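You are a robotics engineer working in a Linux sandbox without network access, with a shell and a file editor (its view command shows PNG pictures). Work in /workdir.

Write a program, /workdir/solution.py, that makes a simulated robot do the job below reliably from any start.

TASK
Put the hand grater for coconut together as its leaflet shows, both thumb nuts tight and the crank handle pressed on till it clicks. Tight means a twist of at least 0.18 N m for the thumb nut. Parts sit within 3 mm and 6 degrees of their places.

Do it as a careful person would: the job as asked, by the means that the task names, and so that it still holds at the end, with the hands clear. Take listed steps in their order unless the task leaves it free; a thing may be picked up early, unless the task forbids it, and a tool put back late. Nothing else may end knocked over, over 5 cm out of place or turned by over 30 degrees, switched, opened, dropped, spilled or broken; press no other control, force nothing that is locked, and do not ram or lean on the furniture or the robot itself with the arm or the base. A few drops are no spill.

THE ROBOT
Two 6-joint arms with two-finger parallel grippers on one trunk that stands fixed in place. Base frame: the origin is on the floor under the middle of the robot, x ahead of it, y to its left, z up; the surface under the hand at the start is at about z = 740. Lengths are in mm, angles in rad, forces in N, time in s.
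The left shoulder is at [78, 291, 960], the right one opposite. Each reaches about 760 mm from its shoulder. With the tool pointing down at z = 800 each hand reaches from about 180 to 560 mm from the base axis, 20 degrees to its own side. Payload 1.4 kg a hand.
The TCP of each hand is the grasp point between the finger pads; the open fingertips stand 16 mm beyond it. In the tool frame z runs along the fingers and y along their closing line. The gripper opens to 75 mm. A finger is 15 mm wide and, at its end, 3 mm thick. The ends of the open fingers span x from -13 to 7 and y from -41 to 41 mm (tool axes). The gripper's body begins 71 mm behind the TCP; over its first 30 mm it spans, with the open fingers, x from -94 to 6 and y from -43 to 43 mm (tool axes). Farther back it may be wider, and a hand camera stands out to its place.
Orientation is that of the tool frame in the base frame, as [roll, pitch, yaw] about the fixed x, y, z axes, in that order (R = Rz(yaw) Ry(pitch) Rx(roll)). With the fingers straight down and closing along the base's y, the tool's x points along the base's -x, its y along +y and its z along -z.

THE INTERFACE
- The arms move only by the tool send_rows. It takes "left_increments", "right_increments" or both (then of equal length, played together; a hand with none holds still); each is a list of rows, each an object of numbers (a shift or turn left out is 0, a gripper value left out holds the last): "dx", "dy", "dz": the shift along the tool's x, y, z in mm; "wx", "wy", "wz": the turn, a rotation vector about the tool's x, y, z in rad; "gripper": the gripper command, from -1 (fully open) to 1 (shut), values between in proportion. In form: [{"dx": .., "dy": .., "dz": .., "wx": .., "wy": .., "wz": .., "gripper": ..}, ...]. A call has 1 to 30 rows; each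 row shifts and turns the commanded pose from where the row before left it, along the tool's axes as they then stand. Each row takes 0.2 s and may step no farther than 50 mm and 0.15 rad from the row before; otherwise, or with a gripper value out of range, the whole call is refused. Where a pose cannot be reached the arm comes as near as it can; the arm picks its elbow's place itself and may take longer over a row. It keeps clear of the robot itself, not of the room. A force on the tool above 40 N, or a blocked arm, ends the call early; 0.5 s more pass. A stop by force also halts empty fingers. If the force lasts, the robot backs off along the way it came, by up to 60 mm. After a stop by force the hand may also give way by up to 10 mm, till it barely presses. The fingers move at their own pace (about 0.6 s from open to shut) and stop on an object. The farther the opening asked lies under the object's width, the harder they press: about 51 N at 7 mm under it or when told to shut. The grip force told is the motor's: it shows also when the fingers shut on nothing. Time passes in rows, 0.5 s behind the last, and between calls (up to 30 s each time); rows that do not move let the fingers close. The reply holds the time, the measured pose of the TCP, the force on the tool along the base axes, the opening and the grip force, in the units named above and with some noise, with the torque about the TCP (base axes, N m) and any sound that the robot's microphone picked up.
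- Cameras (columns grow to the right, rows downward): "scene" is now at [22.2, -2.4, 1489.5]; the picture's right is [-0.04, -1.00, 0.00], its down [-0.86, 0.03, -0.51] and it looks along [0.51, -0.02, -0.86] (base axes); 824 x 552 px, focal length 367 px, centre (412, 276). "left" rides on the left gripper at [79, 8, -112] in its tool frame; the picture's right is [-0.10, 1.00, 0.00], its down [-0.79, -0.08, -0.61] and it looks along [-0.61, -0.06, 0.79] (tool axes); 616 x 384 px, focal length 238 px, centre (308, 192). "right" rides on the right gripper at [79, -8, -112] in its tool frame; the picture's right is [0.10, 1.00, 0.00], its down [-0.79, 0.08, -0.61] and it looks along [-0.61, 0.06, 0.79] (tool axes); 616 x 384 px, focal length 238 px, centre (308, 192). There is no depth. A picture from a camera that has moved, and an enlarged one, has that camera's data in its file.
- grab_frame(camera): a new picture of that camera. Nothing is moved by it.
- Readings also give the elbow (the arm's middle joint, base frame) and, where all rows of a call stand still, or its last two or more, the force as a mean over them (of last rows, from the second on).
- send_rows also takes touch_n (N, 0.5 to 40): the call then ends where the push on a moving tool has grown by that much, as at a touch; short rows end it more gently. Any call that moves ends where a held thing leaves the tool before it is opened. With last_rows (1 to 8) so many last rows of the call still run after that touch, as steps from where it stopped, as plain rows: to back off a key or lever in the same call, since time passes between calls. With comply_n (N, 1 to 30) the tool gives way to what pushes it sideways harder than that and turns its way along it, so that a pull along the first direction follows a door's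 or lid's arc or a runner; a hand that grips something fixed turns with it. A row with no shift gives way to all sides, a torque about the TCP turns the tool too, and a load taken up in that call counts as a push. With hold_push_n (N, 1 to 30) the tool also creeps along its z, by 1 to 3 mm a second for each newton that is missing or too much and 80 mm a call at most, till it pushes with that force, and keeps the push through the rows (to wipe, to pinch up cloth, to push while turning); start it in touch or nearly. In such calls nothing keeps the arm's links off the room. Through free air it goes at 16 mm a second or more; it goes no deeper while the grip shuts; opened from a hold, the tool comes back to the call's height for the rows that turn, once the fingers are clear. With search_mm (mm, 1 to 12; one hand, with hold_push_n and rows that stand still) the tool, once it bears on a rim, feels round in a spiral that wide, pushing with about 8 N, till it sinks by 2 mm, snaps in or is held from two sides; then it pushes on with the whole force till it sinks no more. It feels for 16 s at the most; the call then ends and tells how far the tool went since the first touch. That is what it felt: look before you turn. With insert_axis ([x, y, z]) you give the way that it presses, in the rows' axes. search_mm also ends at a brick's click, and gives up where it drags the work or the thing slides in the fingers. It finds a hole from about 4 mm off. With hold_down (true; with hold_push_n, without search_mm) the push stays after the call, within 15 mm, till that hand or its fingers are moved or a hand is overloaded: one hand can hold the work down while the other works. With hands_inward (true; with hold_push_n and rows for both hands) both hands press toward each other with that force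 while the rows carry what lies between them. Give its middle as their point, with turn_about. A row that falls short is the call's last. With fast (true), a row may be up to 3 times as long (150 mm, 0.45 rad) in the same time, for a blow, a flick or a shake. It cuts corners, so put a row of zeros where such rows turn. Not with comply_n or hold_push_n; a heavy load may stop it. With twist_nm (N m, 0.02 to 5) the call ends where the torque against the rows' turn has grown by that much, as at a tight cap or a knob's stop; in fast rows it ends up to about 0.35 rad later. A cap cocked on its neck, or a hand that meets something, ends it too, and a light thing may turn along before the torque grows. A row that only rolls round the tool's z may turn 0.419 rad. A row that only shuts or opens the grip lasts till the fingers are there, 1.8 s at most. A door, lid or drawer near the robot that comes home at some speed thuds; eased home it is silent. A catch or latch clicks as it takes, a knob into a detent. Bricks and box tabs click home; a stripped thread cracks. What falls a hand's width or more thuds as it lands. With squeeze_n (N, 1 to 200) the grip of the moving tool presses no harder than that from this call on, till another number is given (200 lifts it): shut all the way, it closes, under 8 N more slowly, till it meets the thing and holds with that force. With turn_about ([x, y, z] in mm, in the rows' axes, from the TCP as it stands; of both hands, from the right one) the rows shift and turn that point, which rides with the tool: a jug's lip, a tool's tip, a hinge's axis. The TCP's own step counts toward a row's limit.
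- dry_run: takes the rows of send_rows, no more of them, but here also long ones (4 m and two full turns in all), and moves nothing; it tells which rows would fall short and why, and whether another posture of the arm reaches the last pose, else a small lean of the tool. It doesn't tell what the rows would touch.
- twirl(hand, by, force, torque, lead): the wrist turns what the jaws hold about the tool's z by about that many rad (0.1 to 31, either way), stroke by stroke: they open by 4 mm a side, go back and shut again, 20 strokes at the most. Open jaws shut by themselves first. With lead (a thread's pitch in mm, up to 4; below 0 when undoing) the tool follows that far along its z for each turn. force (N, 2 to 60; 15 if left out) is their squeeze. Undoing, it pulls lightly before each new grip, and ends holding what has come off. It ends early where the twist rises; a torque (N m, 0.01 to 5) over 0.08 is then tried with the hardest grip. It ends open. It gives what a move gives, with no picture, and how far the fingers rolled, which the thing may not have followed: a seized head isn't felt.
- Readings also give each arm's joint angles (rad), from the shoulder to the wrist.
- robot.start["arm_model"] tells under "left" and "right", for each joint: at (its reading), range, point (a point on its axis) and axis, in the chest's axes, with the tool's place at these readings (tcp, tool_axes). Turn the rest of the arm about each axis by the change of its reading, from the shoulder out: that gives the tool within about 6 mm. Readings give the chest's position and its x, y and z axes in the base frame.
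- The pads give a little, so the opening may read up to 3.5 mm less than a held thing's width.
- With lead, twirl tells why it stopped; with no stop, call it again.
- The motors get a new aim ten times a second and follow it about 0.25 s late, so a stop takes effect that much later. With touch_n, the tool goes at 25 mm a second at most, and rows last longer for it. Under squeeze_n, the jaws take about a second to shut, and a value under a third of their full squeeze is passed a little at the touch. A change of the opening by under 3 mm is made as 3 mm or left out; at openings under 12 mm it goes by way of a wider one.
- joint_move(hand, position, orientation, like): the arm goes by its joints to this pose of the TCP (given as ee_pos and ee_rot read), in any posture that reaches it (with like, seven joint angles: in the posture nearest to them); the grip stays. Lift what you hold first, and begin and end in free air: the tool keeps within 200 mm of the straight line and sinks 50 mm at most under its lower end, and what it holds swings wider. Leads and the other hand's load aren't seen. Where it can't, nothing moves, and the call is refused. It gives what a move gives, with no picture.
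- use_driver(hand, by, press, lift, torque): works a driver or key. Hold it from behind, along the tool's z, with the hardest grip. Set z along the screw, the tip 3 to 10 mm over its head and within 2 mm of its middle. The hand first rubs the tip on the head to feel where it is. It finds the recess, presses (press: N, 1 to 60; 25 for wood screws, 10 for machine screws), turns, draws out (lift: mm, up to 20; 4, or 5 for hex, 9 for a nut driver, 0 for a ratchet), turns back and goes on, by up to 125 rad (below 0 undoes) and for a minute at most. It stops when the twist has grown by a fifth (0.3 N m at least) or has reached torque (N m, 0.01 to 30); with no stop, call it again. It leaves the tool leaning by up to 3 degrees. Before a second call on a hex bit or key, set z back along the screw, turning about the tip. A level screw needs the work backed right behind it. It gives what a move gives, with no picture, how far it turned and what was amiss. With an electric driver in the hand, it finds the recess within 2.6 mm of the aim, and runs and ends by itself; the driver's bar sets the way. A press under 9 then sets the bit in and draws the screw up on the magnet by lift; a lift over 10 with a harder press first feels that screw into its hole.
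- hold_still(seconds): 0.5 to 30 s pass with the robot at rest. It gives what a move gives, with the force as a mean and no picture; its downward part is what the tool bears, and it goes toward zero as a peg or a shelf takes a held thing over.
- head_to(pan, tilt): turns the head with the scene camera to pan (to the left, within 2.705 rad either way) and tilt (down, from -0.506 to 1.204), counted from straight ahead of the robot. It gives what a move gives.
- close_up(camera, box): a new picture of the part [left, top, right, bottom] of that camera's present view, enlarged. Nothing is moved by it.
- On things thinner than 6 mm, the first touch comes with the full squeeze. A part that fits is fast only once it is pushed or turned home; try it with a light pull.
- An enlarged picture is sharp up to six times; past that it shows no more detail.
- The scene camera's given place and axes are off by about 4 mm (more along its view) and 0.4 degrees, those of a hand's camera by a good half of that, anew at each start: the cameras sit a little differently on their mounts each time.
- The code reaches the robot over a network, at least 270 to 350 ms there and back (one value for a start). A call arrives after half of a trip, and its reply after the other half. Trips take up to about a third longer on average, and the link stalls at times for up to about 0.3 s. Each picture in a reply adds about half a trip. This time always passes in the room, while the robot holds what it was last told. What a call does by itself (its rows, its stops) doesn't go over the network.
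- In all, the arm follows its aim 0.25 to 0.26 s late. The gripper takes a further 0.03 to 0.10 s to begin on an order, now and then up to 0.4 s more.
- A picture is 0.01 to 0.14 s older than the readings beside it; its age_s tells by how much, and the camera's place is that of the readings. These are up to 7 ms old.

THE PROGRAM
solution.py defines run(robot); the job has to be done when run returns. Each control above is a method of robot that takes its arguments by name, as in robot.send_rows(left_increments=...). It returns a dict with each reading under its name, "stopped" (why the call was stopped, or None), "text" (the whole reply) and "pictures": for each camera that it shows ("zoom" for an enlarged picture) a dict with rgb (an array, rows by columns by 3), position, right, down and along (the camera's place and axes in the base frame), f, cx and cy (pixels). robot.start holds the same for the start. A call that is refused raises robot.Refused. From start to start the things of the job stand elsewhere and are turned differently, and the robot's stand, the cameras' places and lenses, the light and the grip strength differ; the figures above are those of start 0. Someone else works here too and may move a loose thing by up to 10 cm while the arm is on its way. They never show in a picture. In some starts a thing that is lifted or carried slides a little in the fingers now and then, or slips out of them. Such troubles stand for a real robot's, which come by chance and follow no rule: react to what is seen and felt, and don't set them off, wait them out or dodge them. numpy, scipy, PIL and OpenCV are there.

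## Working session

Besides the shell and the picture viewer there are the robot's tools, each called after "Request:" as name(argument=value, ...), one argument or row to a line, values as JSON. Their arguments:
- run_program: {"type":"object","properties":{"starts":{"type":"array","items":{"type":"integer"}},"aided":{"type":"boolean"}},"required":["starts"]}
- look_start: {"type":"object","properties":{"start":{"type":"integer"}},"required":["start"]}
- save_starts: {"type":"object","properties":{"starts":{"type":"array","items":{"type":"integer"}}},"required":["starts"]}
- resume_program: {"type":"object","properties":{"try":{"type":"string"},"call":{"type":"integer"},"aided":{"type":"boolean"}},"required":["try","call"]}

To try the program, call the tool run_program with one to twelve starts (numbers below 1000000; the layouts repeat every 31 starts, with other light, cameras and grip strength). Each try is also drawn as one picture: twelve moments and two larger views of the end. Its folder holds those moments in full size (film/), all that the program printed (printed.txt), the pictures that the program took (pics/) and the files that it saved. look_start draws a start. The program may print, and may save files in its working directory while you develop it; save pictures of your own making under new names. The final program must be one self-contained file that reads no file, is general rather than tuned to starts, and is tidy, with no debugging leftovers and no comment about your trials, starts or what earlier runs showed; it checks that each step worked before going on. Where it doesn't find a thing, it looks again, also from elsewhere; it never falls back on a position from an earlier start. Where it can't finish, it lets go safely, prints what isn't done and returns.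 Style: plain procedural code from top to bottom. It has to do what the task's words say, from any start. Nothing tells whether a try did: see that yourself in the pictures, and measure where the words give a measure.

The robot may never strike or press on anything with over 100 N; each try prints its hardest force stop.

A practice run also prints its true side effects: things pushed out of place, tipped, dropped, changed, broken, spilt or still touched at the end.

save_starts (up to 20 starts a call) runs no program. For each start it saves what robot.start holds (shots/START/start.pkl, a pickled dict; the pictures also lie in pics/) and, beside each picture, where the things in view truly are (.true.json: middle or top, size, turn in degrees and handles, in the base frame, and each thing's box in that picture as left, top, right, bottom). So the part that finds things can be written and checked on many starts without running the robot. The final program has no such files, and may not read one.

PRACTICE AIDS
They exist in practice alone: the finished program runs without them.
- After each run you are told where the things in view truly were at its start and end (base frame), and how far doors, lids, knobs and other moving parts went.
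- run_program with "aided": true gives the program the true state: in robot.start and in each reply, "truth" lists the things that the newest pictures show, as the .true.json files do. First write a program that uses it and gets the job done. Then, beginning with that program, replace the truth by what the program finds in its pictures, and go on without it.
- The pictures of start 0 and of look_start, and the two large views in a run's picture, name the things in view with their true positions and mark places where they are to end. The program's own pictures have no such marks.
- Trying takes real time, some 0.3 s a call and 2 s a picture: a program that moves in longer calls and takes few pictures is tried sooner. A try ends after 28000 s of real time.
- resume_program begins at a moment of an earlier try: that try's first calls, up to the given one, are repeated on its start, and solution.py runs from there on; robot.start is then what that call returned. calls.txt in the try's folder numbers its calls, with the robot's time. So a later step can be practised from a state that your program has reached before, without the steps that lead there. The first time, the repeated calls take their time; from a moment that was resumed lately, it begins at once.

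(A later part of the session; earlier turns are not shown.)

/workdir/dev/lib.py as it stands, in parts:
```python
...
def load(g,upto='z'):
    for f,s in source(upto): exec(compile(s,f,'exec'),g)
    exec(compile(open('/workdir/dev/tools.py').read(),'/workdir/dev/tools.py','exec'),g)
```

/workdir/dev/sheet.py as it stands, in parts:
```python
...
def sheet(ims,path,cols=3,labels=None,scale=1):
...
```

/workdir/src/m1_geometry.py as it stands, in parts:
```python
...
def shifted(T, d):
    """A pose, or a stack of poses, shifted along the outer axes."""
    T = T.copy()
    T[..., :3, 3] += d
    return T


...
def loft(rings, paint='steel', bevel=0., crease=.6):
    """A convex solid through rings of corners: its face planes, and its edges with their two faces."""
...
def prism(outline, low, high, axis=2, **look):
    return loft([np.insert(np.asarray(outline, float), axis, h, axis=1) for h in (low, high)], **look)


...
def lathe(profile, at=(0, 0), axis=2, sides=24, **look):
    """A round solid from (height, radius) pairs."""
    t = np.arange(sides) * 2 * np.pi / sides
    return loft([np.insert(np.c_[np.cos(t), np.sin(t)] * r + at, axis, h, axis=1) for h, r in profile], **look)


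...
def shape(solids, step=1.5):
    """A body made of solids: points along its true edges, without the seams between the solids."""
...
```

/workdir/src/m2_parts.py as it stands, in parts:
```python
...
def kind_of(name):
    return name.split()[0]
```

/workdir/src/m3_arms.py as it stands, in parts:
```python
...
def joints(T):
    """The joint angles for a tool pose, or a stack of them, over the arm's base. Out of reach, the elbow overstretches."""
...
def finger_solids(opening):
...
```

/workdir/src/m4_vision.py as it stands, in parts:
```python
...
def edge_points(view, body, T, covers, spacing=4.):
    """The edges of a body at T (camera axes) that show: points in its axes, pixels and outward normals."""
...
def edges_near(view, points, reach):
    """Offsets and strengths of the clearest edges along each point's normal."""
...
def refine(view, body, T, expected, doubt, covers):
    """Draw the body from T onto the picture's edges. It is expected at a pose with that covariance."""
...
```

View /workdir/tmp/a.png

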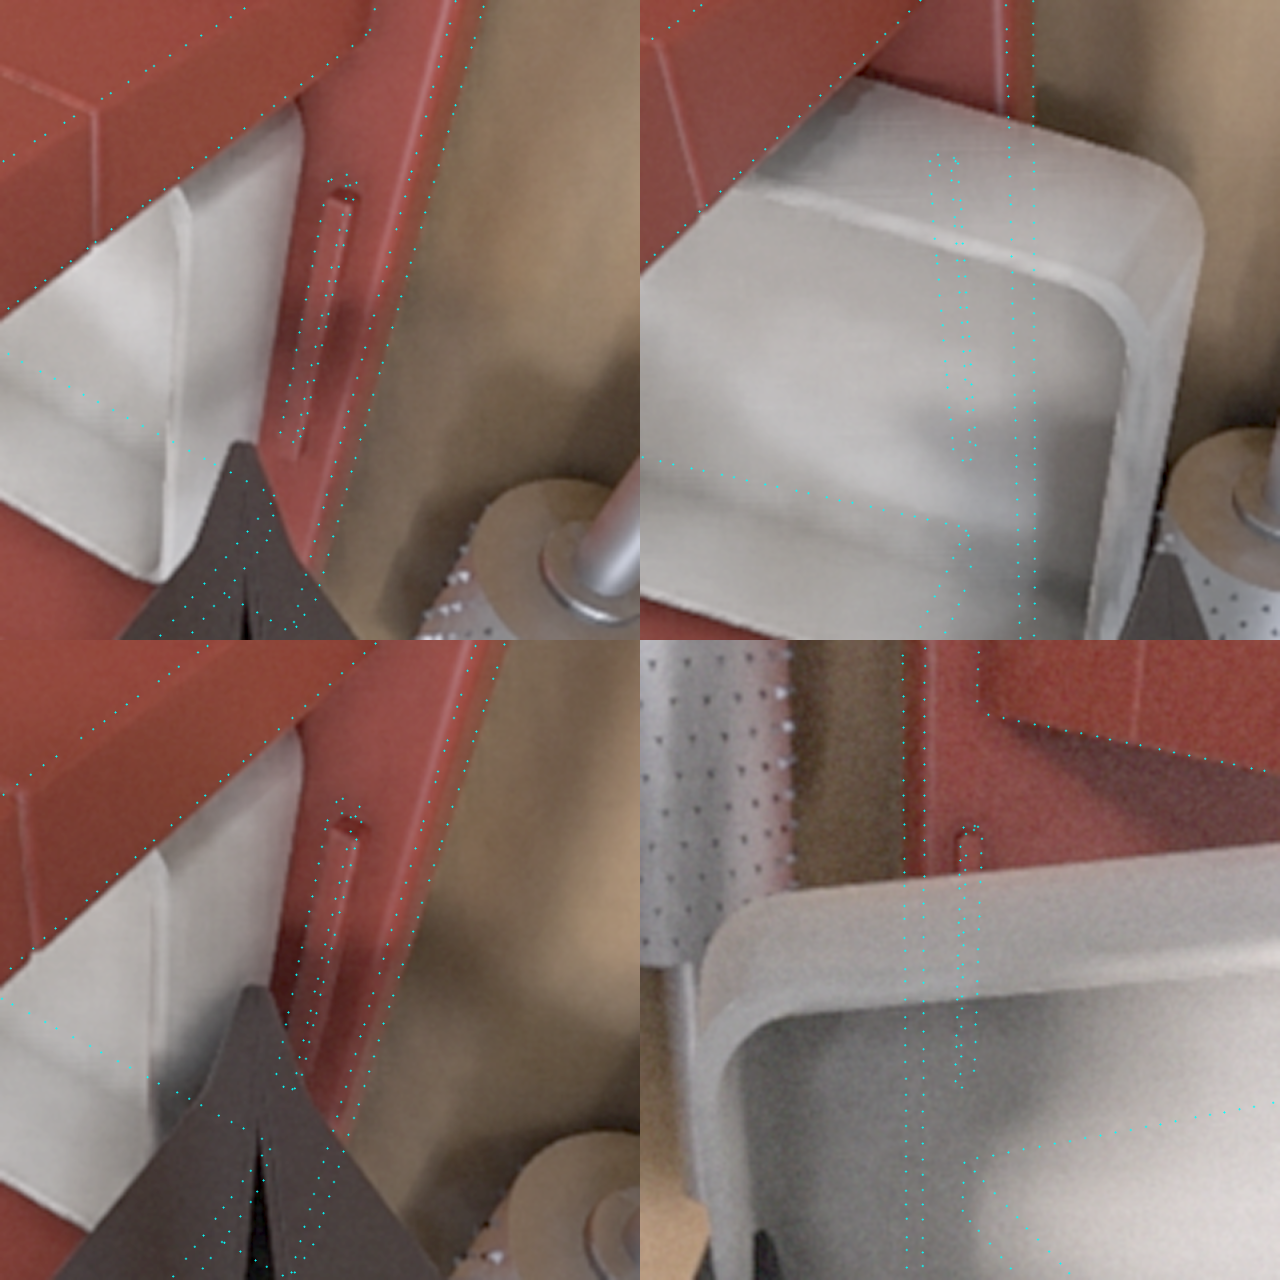

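```bash
cd /workdir; cat > dev/dims.py <<'E'
"""refit part dimensions on saved views (ov/*.pkl)"""
import sys; sys.path.insert(0,'/workdir/dev'); import lib; lib.load(globals())
import glob
def load_view(path):
    d=pickle.load(open(path,'rb')); g=np.log(cv2.GaussianBlur(d['rgb'].astype(np.float32),(0,0),.7)+18)
    return Bag(hand=d['hand'],rgb=d['rgb'],f=d['f'],centre=d['centre'],edges=None,C=d['C'],parts=d['parts'],good=d['good'],path=path,opening=d['opening'],mount=d['mount'],
      image=np.dstack([g.mean(2),1.6*(g[...,0]-g[...,1]),1.2*(g[...,2]-g[...,1])]),gripper=(finger_solids(d['opening']),inv(d['mount']),1.5))
def covers(v,name): return [v.gripper]+[(SHAPES[kind_of(n)].solids,inv(v.C)@T,1.) for n,(on,T) in v.parts.items() if n!=name]
def fit_dims(views,name,make,par,steps,rounds=2,doubt=np.diag(np.r_[[1.5]*3,[.01]*3]**2),width=1.):
    Ts=[inv(v.C)@v.parts[name][1] for v in views]; cov=[covers(v,name) for v in views]
    def score(par):
        b=shape(make(**par)); tot=cnt=0
        for v,T,c in zip(views,Ts,cov):
            p=edge_points(v,b,T,c)
            if len(p.u)<12: continue
            o,s=edges_near(v,p,3); tot+=(s*np.exp(-.5*(o/width)**2)).max(1).sum(); cnt+=len(o)
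        return tot/cnt
    for r in range(rounds):
        b=shape(make(**par))
        for i,v in enumerate(views):
            f=refine(v,b,Ts[i],Ts[i],doubt,cov[i])
            if f: Ts[i]=f.T
        for k,vals in steps.items():
            sc=[score({**par,k:par[k]+d}) for d in vals]; print(k,[f'{par[k]+d:.1f}:{s:.3f}' for d,s in zip(vals,sc)],flush=True); par[k]+=vals[int(np.argmax(sc))]
    return par,Ts
E
cat > tmp/z2.py <<'E'
exec(open('/workdir/dev/dims.py').read())
V=[load_view(f'runs/008_start0/ov/{n:04d}.pkl') for n in (5,7,15,18,20,24,32,40,44,48,50,52,60,62,99,101,110)]
V=[v for v in V if v.good.get('frame')]; print(len(V))
def make(base,ry,rw,rh,rx,top,floor,bev,seam):
    solids = [box(-100, 100, -80, 80, 0, base, paint='red', bevel=bev)]
    for s in (1, -1):
        solids.append(box(s * 52, s * 68, -68, 68, base, floor, paint='red', bevel=.7))
        for t in (1, -1):
            pillar = [(t * 14.5, floor), (t * 68, floor), (t * 68, top), (t * 17.5, top), (t * 14.5, top-3)]
            solids.append(prism(pillar, s * 52, s * 68, axis=0, paint='red', bevel=.7))
        solids.append(lathe([(top, 3), (143, 3), (144, 2)], at=(s * 60, s * 55), sides=12))
        solids.append(box(-rx, rx, s * (ry-rw), s * (ry+rw), base, base+rh, paint='red', bevel=.5))
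    return solids
r=np.array
par,Ts=fit_dims(V,'frame',make,dict(base=15,ry=69,rw=2,rh=3,rx=30,top=128,floor=82,bev=1.5,seam=0),dict(base=r([-1,0,1,2,3.]),ry=r([-1,0,1,2,3,4.]),rh=r([-1,0,1.]),rw=r([-.5,0,.5]),top=r([-.5,0,.5]),bev=r([-.7,0,1])))
print(par)
E
time python tmp/z2.py
```

```text
9
base ['14.0:0.653', '15.0:0.680', '16.0:0.680', '17.0:0.654', '18.0:0.629']
ry ['68.0:0.679', '69.0:0.680', '70.0:0.686', '71.0:0.684', '72.0:0.680', '73.0:0.678']
rh ['2.0:0.686', '3.0:0.686', '4.0:0.686']
rw ['1.5:0.687', '2.0:0.686', '2.5:0.680']
top ['127.5:0.657', '128.0:0.687', '128.5:0.646']
bev ['0.8:0.683', '1.5:0.687', '2.5:0.680']
base ['15.0:0.670', '16.0:0.691', '17.0:0.679', '18.0:0.649', '19.0:0.633']
ry ['69.0:0.683', '70.0:0.691', '71.0:0.691', '72.0:0.689', '73.0:0.686', '74.0:0.688']
rh ['3.0:0.692', '4.0:0.691', '5.0:0.691']
rw ['1.0:0.691', '1.5:0.692', '2.0:0.691']
top ['127.5:0.657', '128.0:0.692', '128.5:0.652']
bev ['0.8:0.685', '1.5:0.692', '2.5:0.692']
{'base': np.float64(16.0), 'ry': np.float64(71.0), 'rw': np.float64(1.5), 'rh': np.float64(3.0), 'rx': 30, 'top': np.float64(128.0), 'floor': 82, 'bev': np.float64(1.5), 'seam': 0}
real	0m3.591s
user	0m3.678s
sys	0m0.108s
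```

```bash
cd /workdir; cat > tmp/z3.py <<'E'
exec(open('/workdir/dev/dims.py').read())
V=[load_view(f'runs/008_start0/ov/{n:04d}.pkl') for n in (5,7,15,18,20,22,24,28,32,34)]
V=[v for v in V if v.good.get('pan')]; print(len(V))
def make(X,Y,H,wall,r,taper,bev,floor):
    def rounded(x, y, r,z):
        t = np.linspace(0, np.pi / 2, 5)
        return np.concatenate([np.c_[np.cos(t + k * np.pi / 2), np.sin(t + k * np.pi / 2),0*t] * r + (a * (x - r), b * (y - r),z)
                               for k, (a, b) in enumerate([(1, 1), (-1, 1), (-1, -1), (1, -1)])])
    o1,i1,o0,i0=rounded(X,Y,r,H),rounded(X-wall,Y-wall,r-wall,H),rounded(X-taper,Y-taper,r,0),rounded(X-wall-taper,Y-wall-taper,r-wall,0)
    return [prism(i0[:,:2],0,floor)]+[loft([[o[k-1],o[k],i[k],i[k-1]] for o,i in ((o0,i0),(o1,i1))],bevel=bev) for k in range(len(o1))]
r=np.array
par,Ts=fit_dims(V,'pan',make,dict(X=48,Y=65,H=36,wall=2.7,r=10,taper=0.,bev=.5,floor=3),dict(wall=r([-.5,0,.5,1,1.5]),taper=r([0,1,2,3,5.]),r=r([-2,0,2,4.]),bev=r([-.4,0,.5]),floor=r([-1,0,1,2,3.])))
print(par)
ims=[]
b=shape(make(**par))
for v,T in list(zip(V,Ts))[:8:2]:
    im=cv2.resize(v.rgb,None,fx=1.5,fy=1.5,interpolation=cv2.INTER_CUBIC).copy()
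    for x,y in (edge_points(v,b,T,covers(v,'pan'),5).u+.5)*1.5-.5: im[int(round(y)),int(round(x))]=(255,0,255); im[int(round(y))-1,int(round(x))]=(255,0,255)
    ims.append(im)
sheet(ims,'tmp/a.png',2)
E
time python tmp/z3.py
```

```text
10
wall ['2.2:0.416', '2.7:0.535', '3.2:0.466', '3.7:0.406', '4.2:0.398']
taper ['0.0:0.535', '1.0:0.478', '2.0:0.495', '3.0:0.490', '5.0:0.478']
r ['8.0:0.529', '10.0:0.535', '12.0:0.524', '14.0:0.498']
bev ['0.1:0.523', '0.5:0.535', '1.0:0.510']
floor ['2.0:0.540', '3.0:0.535', '4.0:0.541', '5.0:0.541', '6.0:0.538']
wall ['2.2:0.415', '2.7:0.537', '3.2:0.460', '3.7:0.383', '4.2:0.370']
taper ['0.0:0.537', '1.0:0.554', '2.0:0.482', '3.0:0.496', '5.0:0.482']
r ['8.0:0.561', '10.0:0.554', '12.0:0.546', '14.0:0.515']
bev ['0.1:0.569', '0.5:0.561', '1.0:0.506']
floor ['4.0:0.489', '5.0:0.569', '6.0:0.501', '7.0:0.502', '8.0:0.501']
{'X': 48, 'Y': 65, 'H': 36, 'wall': np.float64(2.7), 'r': np.float64(8.0), 'taper': np.float64(1.0), 'bev': np.float64(0.09999999999999998), 'floor': np.float64(5.0)}
real	0m4.352s
user	0m4.400s
sys	0m0.067s
```

View /workdir/tmp/a.png

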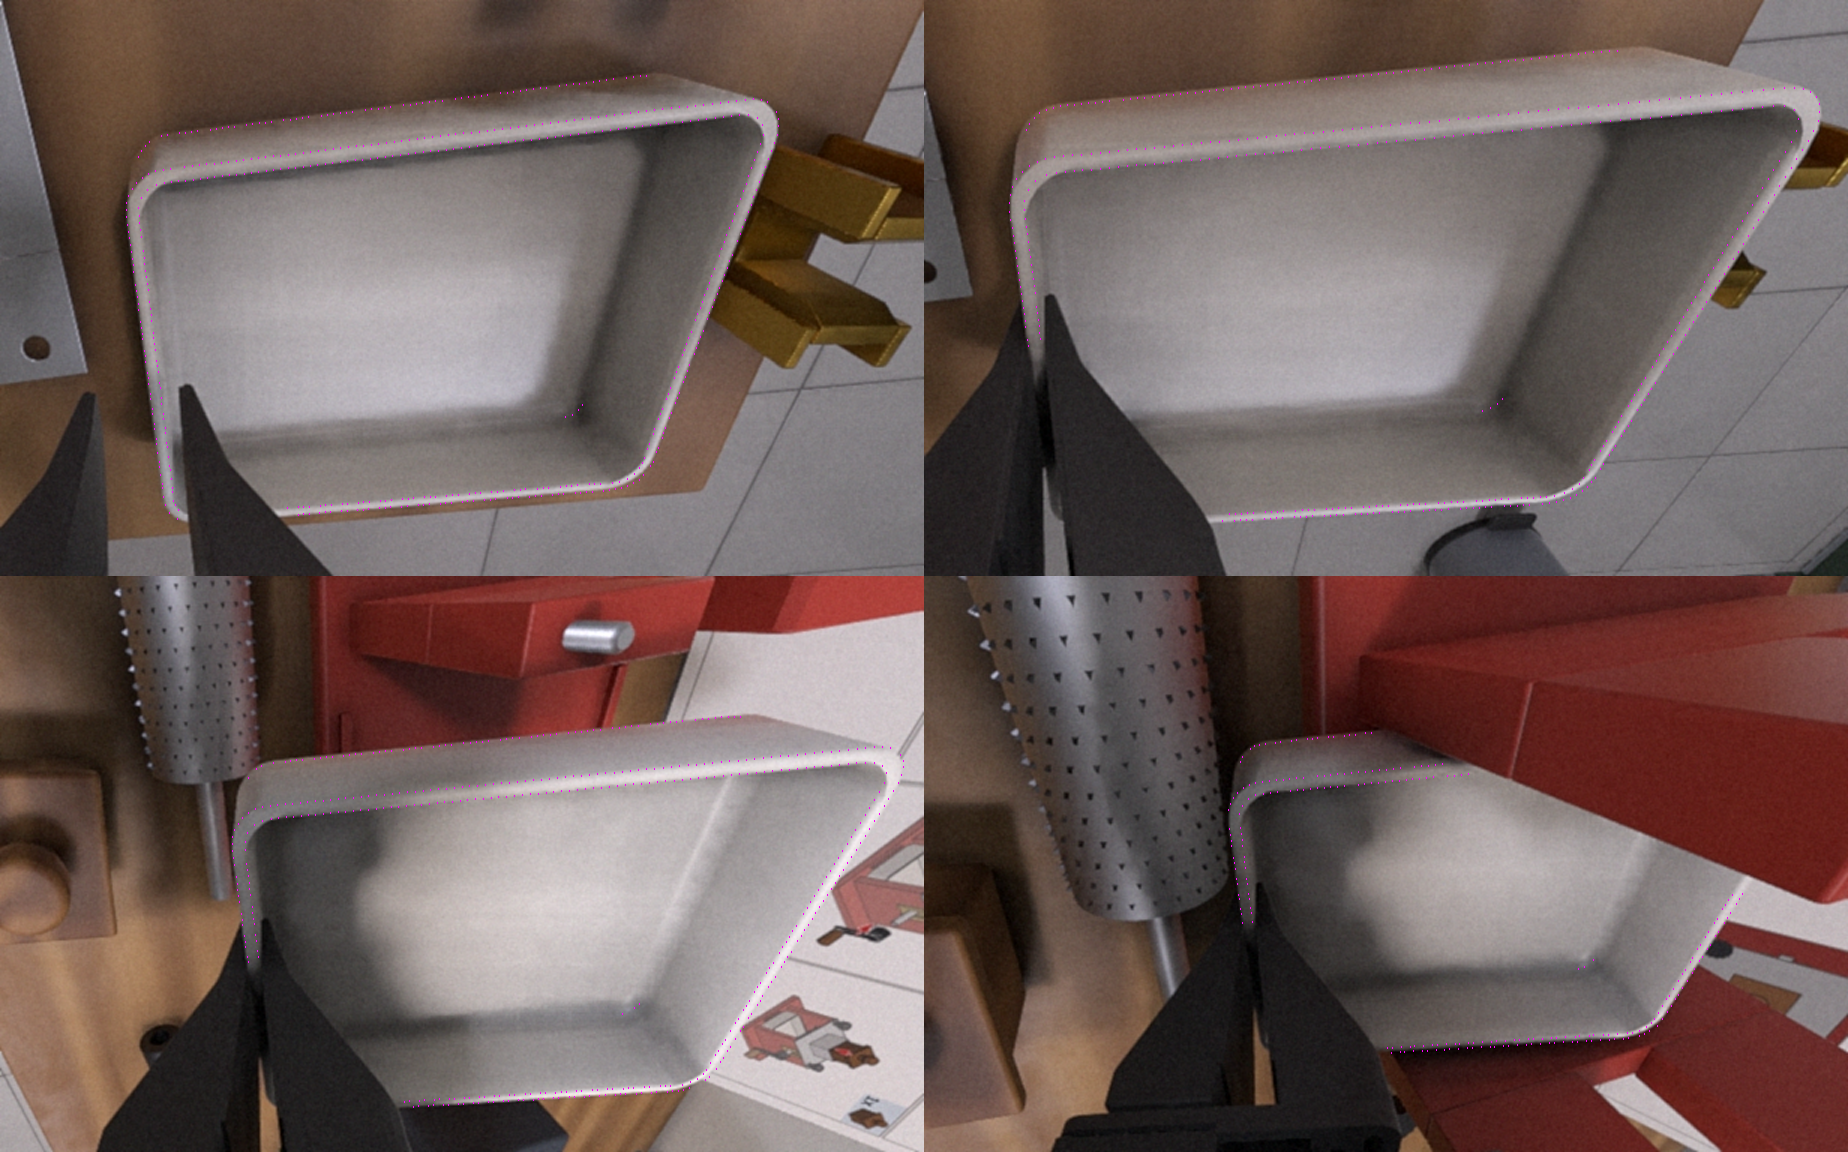

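```bash
cd /workdir
cat > tmp/z4.py <<'E'
import sys; sys.path.insert(0,'/workdir/dev'); import lib; lib.load(globals())
out=pickle.load(open('runs/009_start0/ident.pkl','rb')); B=inv(ARM_BASE['right'])
import collections; D=collections.defaultdict(list)
for tag,c,r,t,F in out: D[tag].append(np.r_[(joints(B@r)-joints(B@c))/DEG,r[:3,3]-c[:3,3]])
for k,v in D.items(): v=np.array(v); print(k,len(v),'mean',v.mean(0),'\n      sd',v.std(0))
print(np.array(D['down4'])); print(np.array(D['d1']))
c=out[-1][1]; print((joints(B@shifted(c,-UP*25))-joints(B@c))/DEG)
E
python tmp/z4.py
```

```text
arrive 1 mean [-0.19 -0.24  0.02  0.43 -0.11 -0.35 -1.1  -2.1   1.5 ] 
      sd [0. 0. 0. 0. 0. 0. 0. 0. 0.]
hold 8 mean [-0.06 -0.24 -0.04  0.48 -0.08 -0.28 -1.46 -1.15  1.76] 
      sd [0.01 0.04 0.07 0.06 0.01 0.   0.07 0.05 0.05]
zero 8 mean [-0.04 -0.28  0.02  0.38 -0.05 -0.28 -1.25 -1.02  1.89] 
      sd [0.   0.02 0.03 0.02 0.   0.   0.05 0.04 0.03]
zero10 4 mean [-0.03 -0.19 -0.19  0.48 -0.04 -0.27 -0.95 -0.8   2.08] 
      sd [0.   0.05 0.11 0.06 0.   0.   0.15 0.1  0.13]
plain 12 mean [ 0.03 -0.03  0.33 -0.11  0.13  0.   -0.81 -0.51 -1.38] 
      sd [0.16 0.36 0.28 0.25 0.09 0.13 0.66 1.19 2.43]
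d1 12 mean [-0.   -0.1   0.33 -0.06  0.   -0.02 -0.98 -0.49 -0.82] 
      sd [0.08 0.06 0.13 0.09 0.12 0.08 0.42 0.61 0.56]
d2 12 mean [ 0.04 -0.24  0.33  0.03  0.1   0.12 -1.27 -0.43  0.26] 
      sd [0.06 0.11 0.19 0.13 0.08 0.1  0.57 0.26 0.8 ]
d3 12 mean [ 0.01 -0.32  0.42 -0.05 -0.02  0.09 -1.35 -0.36  0.41] 
      sd [0.07 0.16 0.29 0.23 0.14 0.11 0.44 0.4  1.11]
d4 12 mean [ 0.12 -0.36  0.38  0.1  -0.01  0.23 -2.09  0.34  0.86] 
      sd [0.07 0.13 0.2  0.16 0.12 0.11 0.36 0.72 0.79]
d5 12 mean [ 0.28 -0.08  0.04  0.17  0.11  0.38 -1.59  1.74  0.31] 
      sd [0.08 0.14 0.34 0.27 0.06 0.1  0.49 0.82 1.34]
down1 8 mean [ 0.16 -0.34  0.22  0.09  0.03  0.26 -1.49  0.81  1.48] 
      sd [0.1  0.34 0.42 0.27 0.06 0.13 0.88 0.73 2.51]
down4 8 mean [ 0.18 -0.1  -0.19  0.36  0.05  0.35 -1.19  1.21  1.47] 
      sd [0.09 0.3  0.31 0.11 0.06 0.1  0.92 0.61 1.84]
down10 8 mean [ 0.24 -0.33  0.22  0.4   0.12  0.42 -2.89  0.83  1.22] 
      sd [0.13 0.35 0.52 0.17 0.05 0.08 1.54 0.64 1.47]
[[ 0.15 -0.02  0.13  0.32 -0.    0.32 -2.26  0.6  -0.71]
 [ 0.27 -0.27  0.3   0.16  0.01  0.46 -2.55  1.59  0.48]
 [ 0.18 -0.54  0.12  0.3  -0.02  0.39 -1.94  1.09  3.48]
 [ 0.3  -0.39 -0.16  0.3   0.16  0.44 -1.18  2.05  3.7 ]
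 [ 0.18 -0.21 -0.44  0.55  0.07  0.18 -0.85  1.15  3.52]
 [ 0.04  0.32 -0.37  0.41 -0.03  0.21 -0.48  0.38 -0.89]
 [ 0.25 -0.01 -0.48  0.4   0.11  0.46 -0.47  2.09  2.21]
 [ 0.07  0.35 -0.6   0.47  0.08  0.33  0.22  0.73 -0.  ]]
[[ 0.03 -0.05  0.21  0.07  0.12 -0.03 -0.99 -0.62 -0.67]
 [ 0.1  -0.05  0.37 -0.09 -0.23 -0.13 -1.66  0.73 -1.47]
 [ 0.07 -0.18  0.25 -0.01  0.19 -0.02 -0.85 -0.4   0.17]
 [ 0.11 -0.15  0.58 -0.22  0.06  0.1  -1.62  0.18 -1.59]
 [-0.14 -0.15  0.43 -0.13 -0.12 -0.09 -0.77 -1.26 -0.9 ]
 [ 0.01 -0.09  0.16  0.1   0.15 -0.01 -0.81 -0.81 -0.17]
 [ 0.01 -0.03  0.32 -0.13 -0.09 -0.   -0.89 -0.   -1.3 ]
 [ 0.06 -0.09  0.15 -0.14  0.09 -0.09 -0.07  0.15  0.08]
 [-0.1  -0.11  0.34  0.01 -0.05  0.16 -1.04 -1.09 -0.83]
 [-0.06 -0.03  0.29 -0.11 -0.1  -0.01 -0.64 -0.49 -1.18]
 [-0.03 -0.23  0.53 -0.1   0.03  0.01 -1.4  -1.04 -0.82]
 [-0.09 -0.05  0.31  0.03 -0.04 -0.09 -1.04 -1.23 -1.22]]
[ 0.    0.36  5.1  -5.46  0.    0.  ]
```

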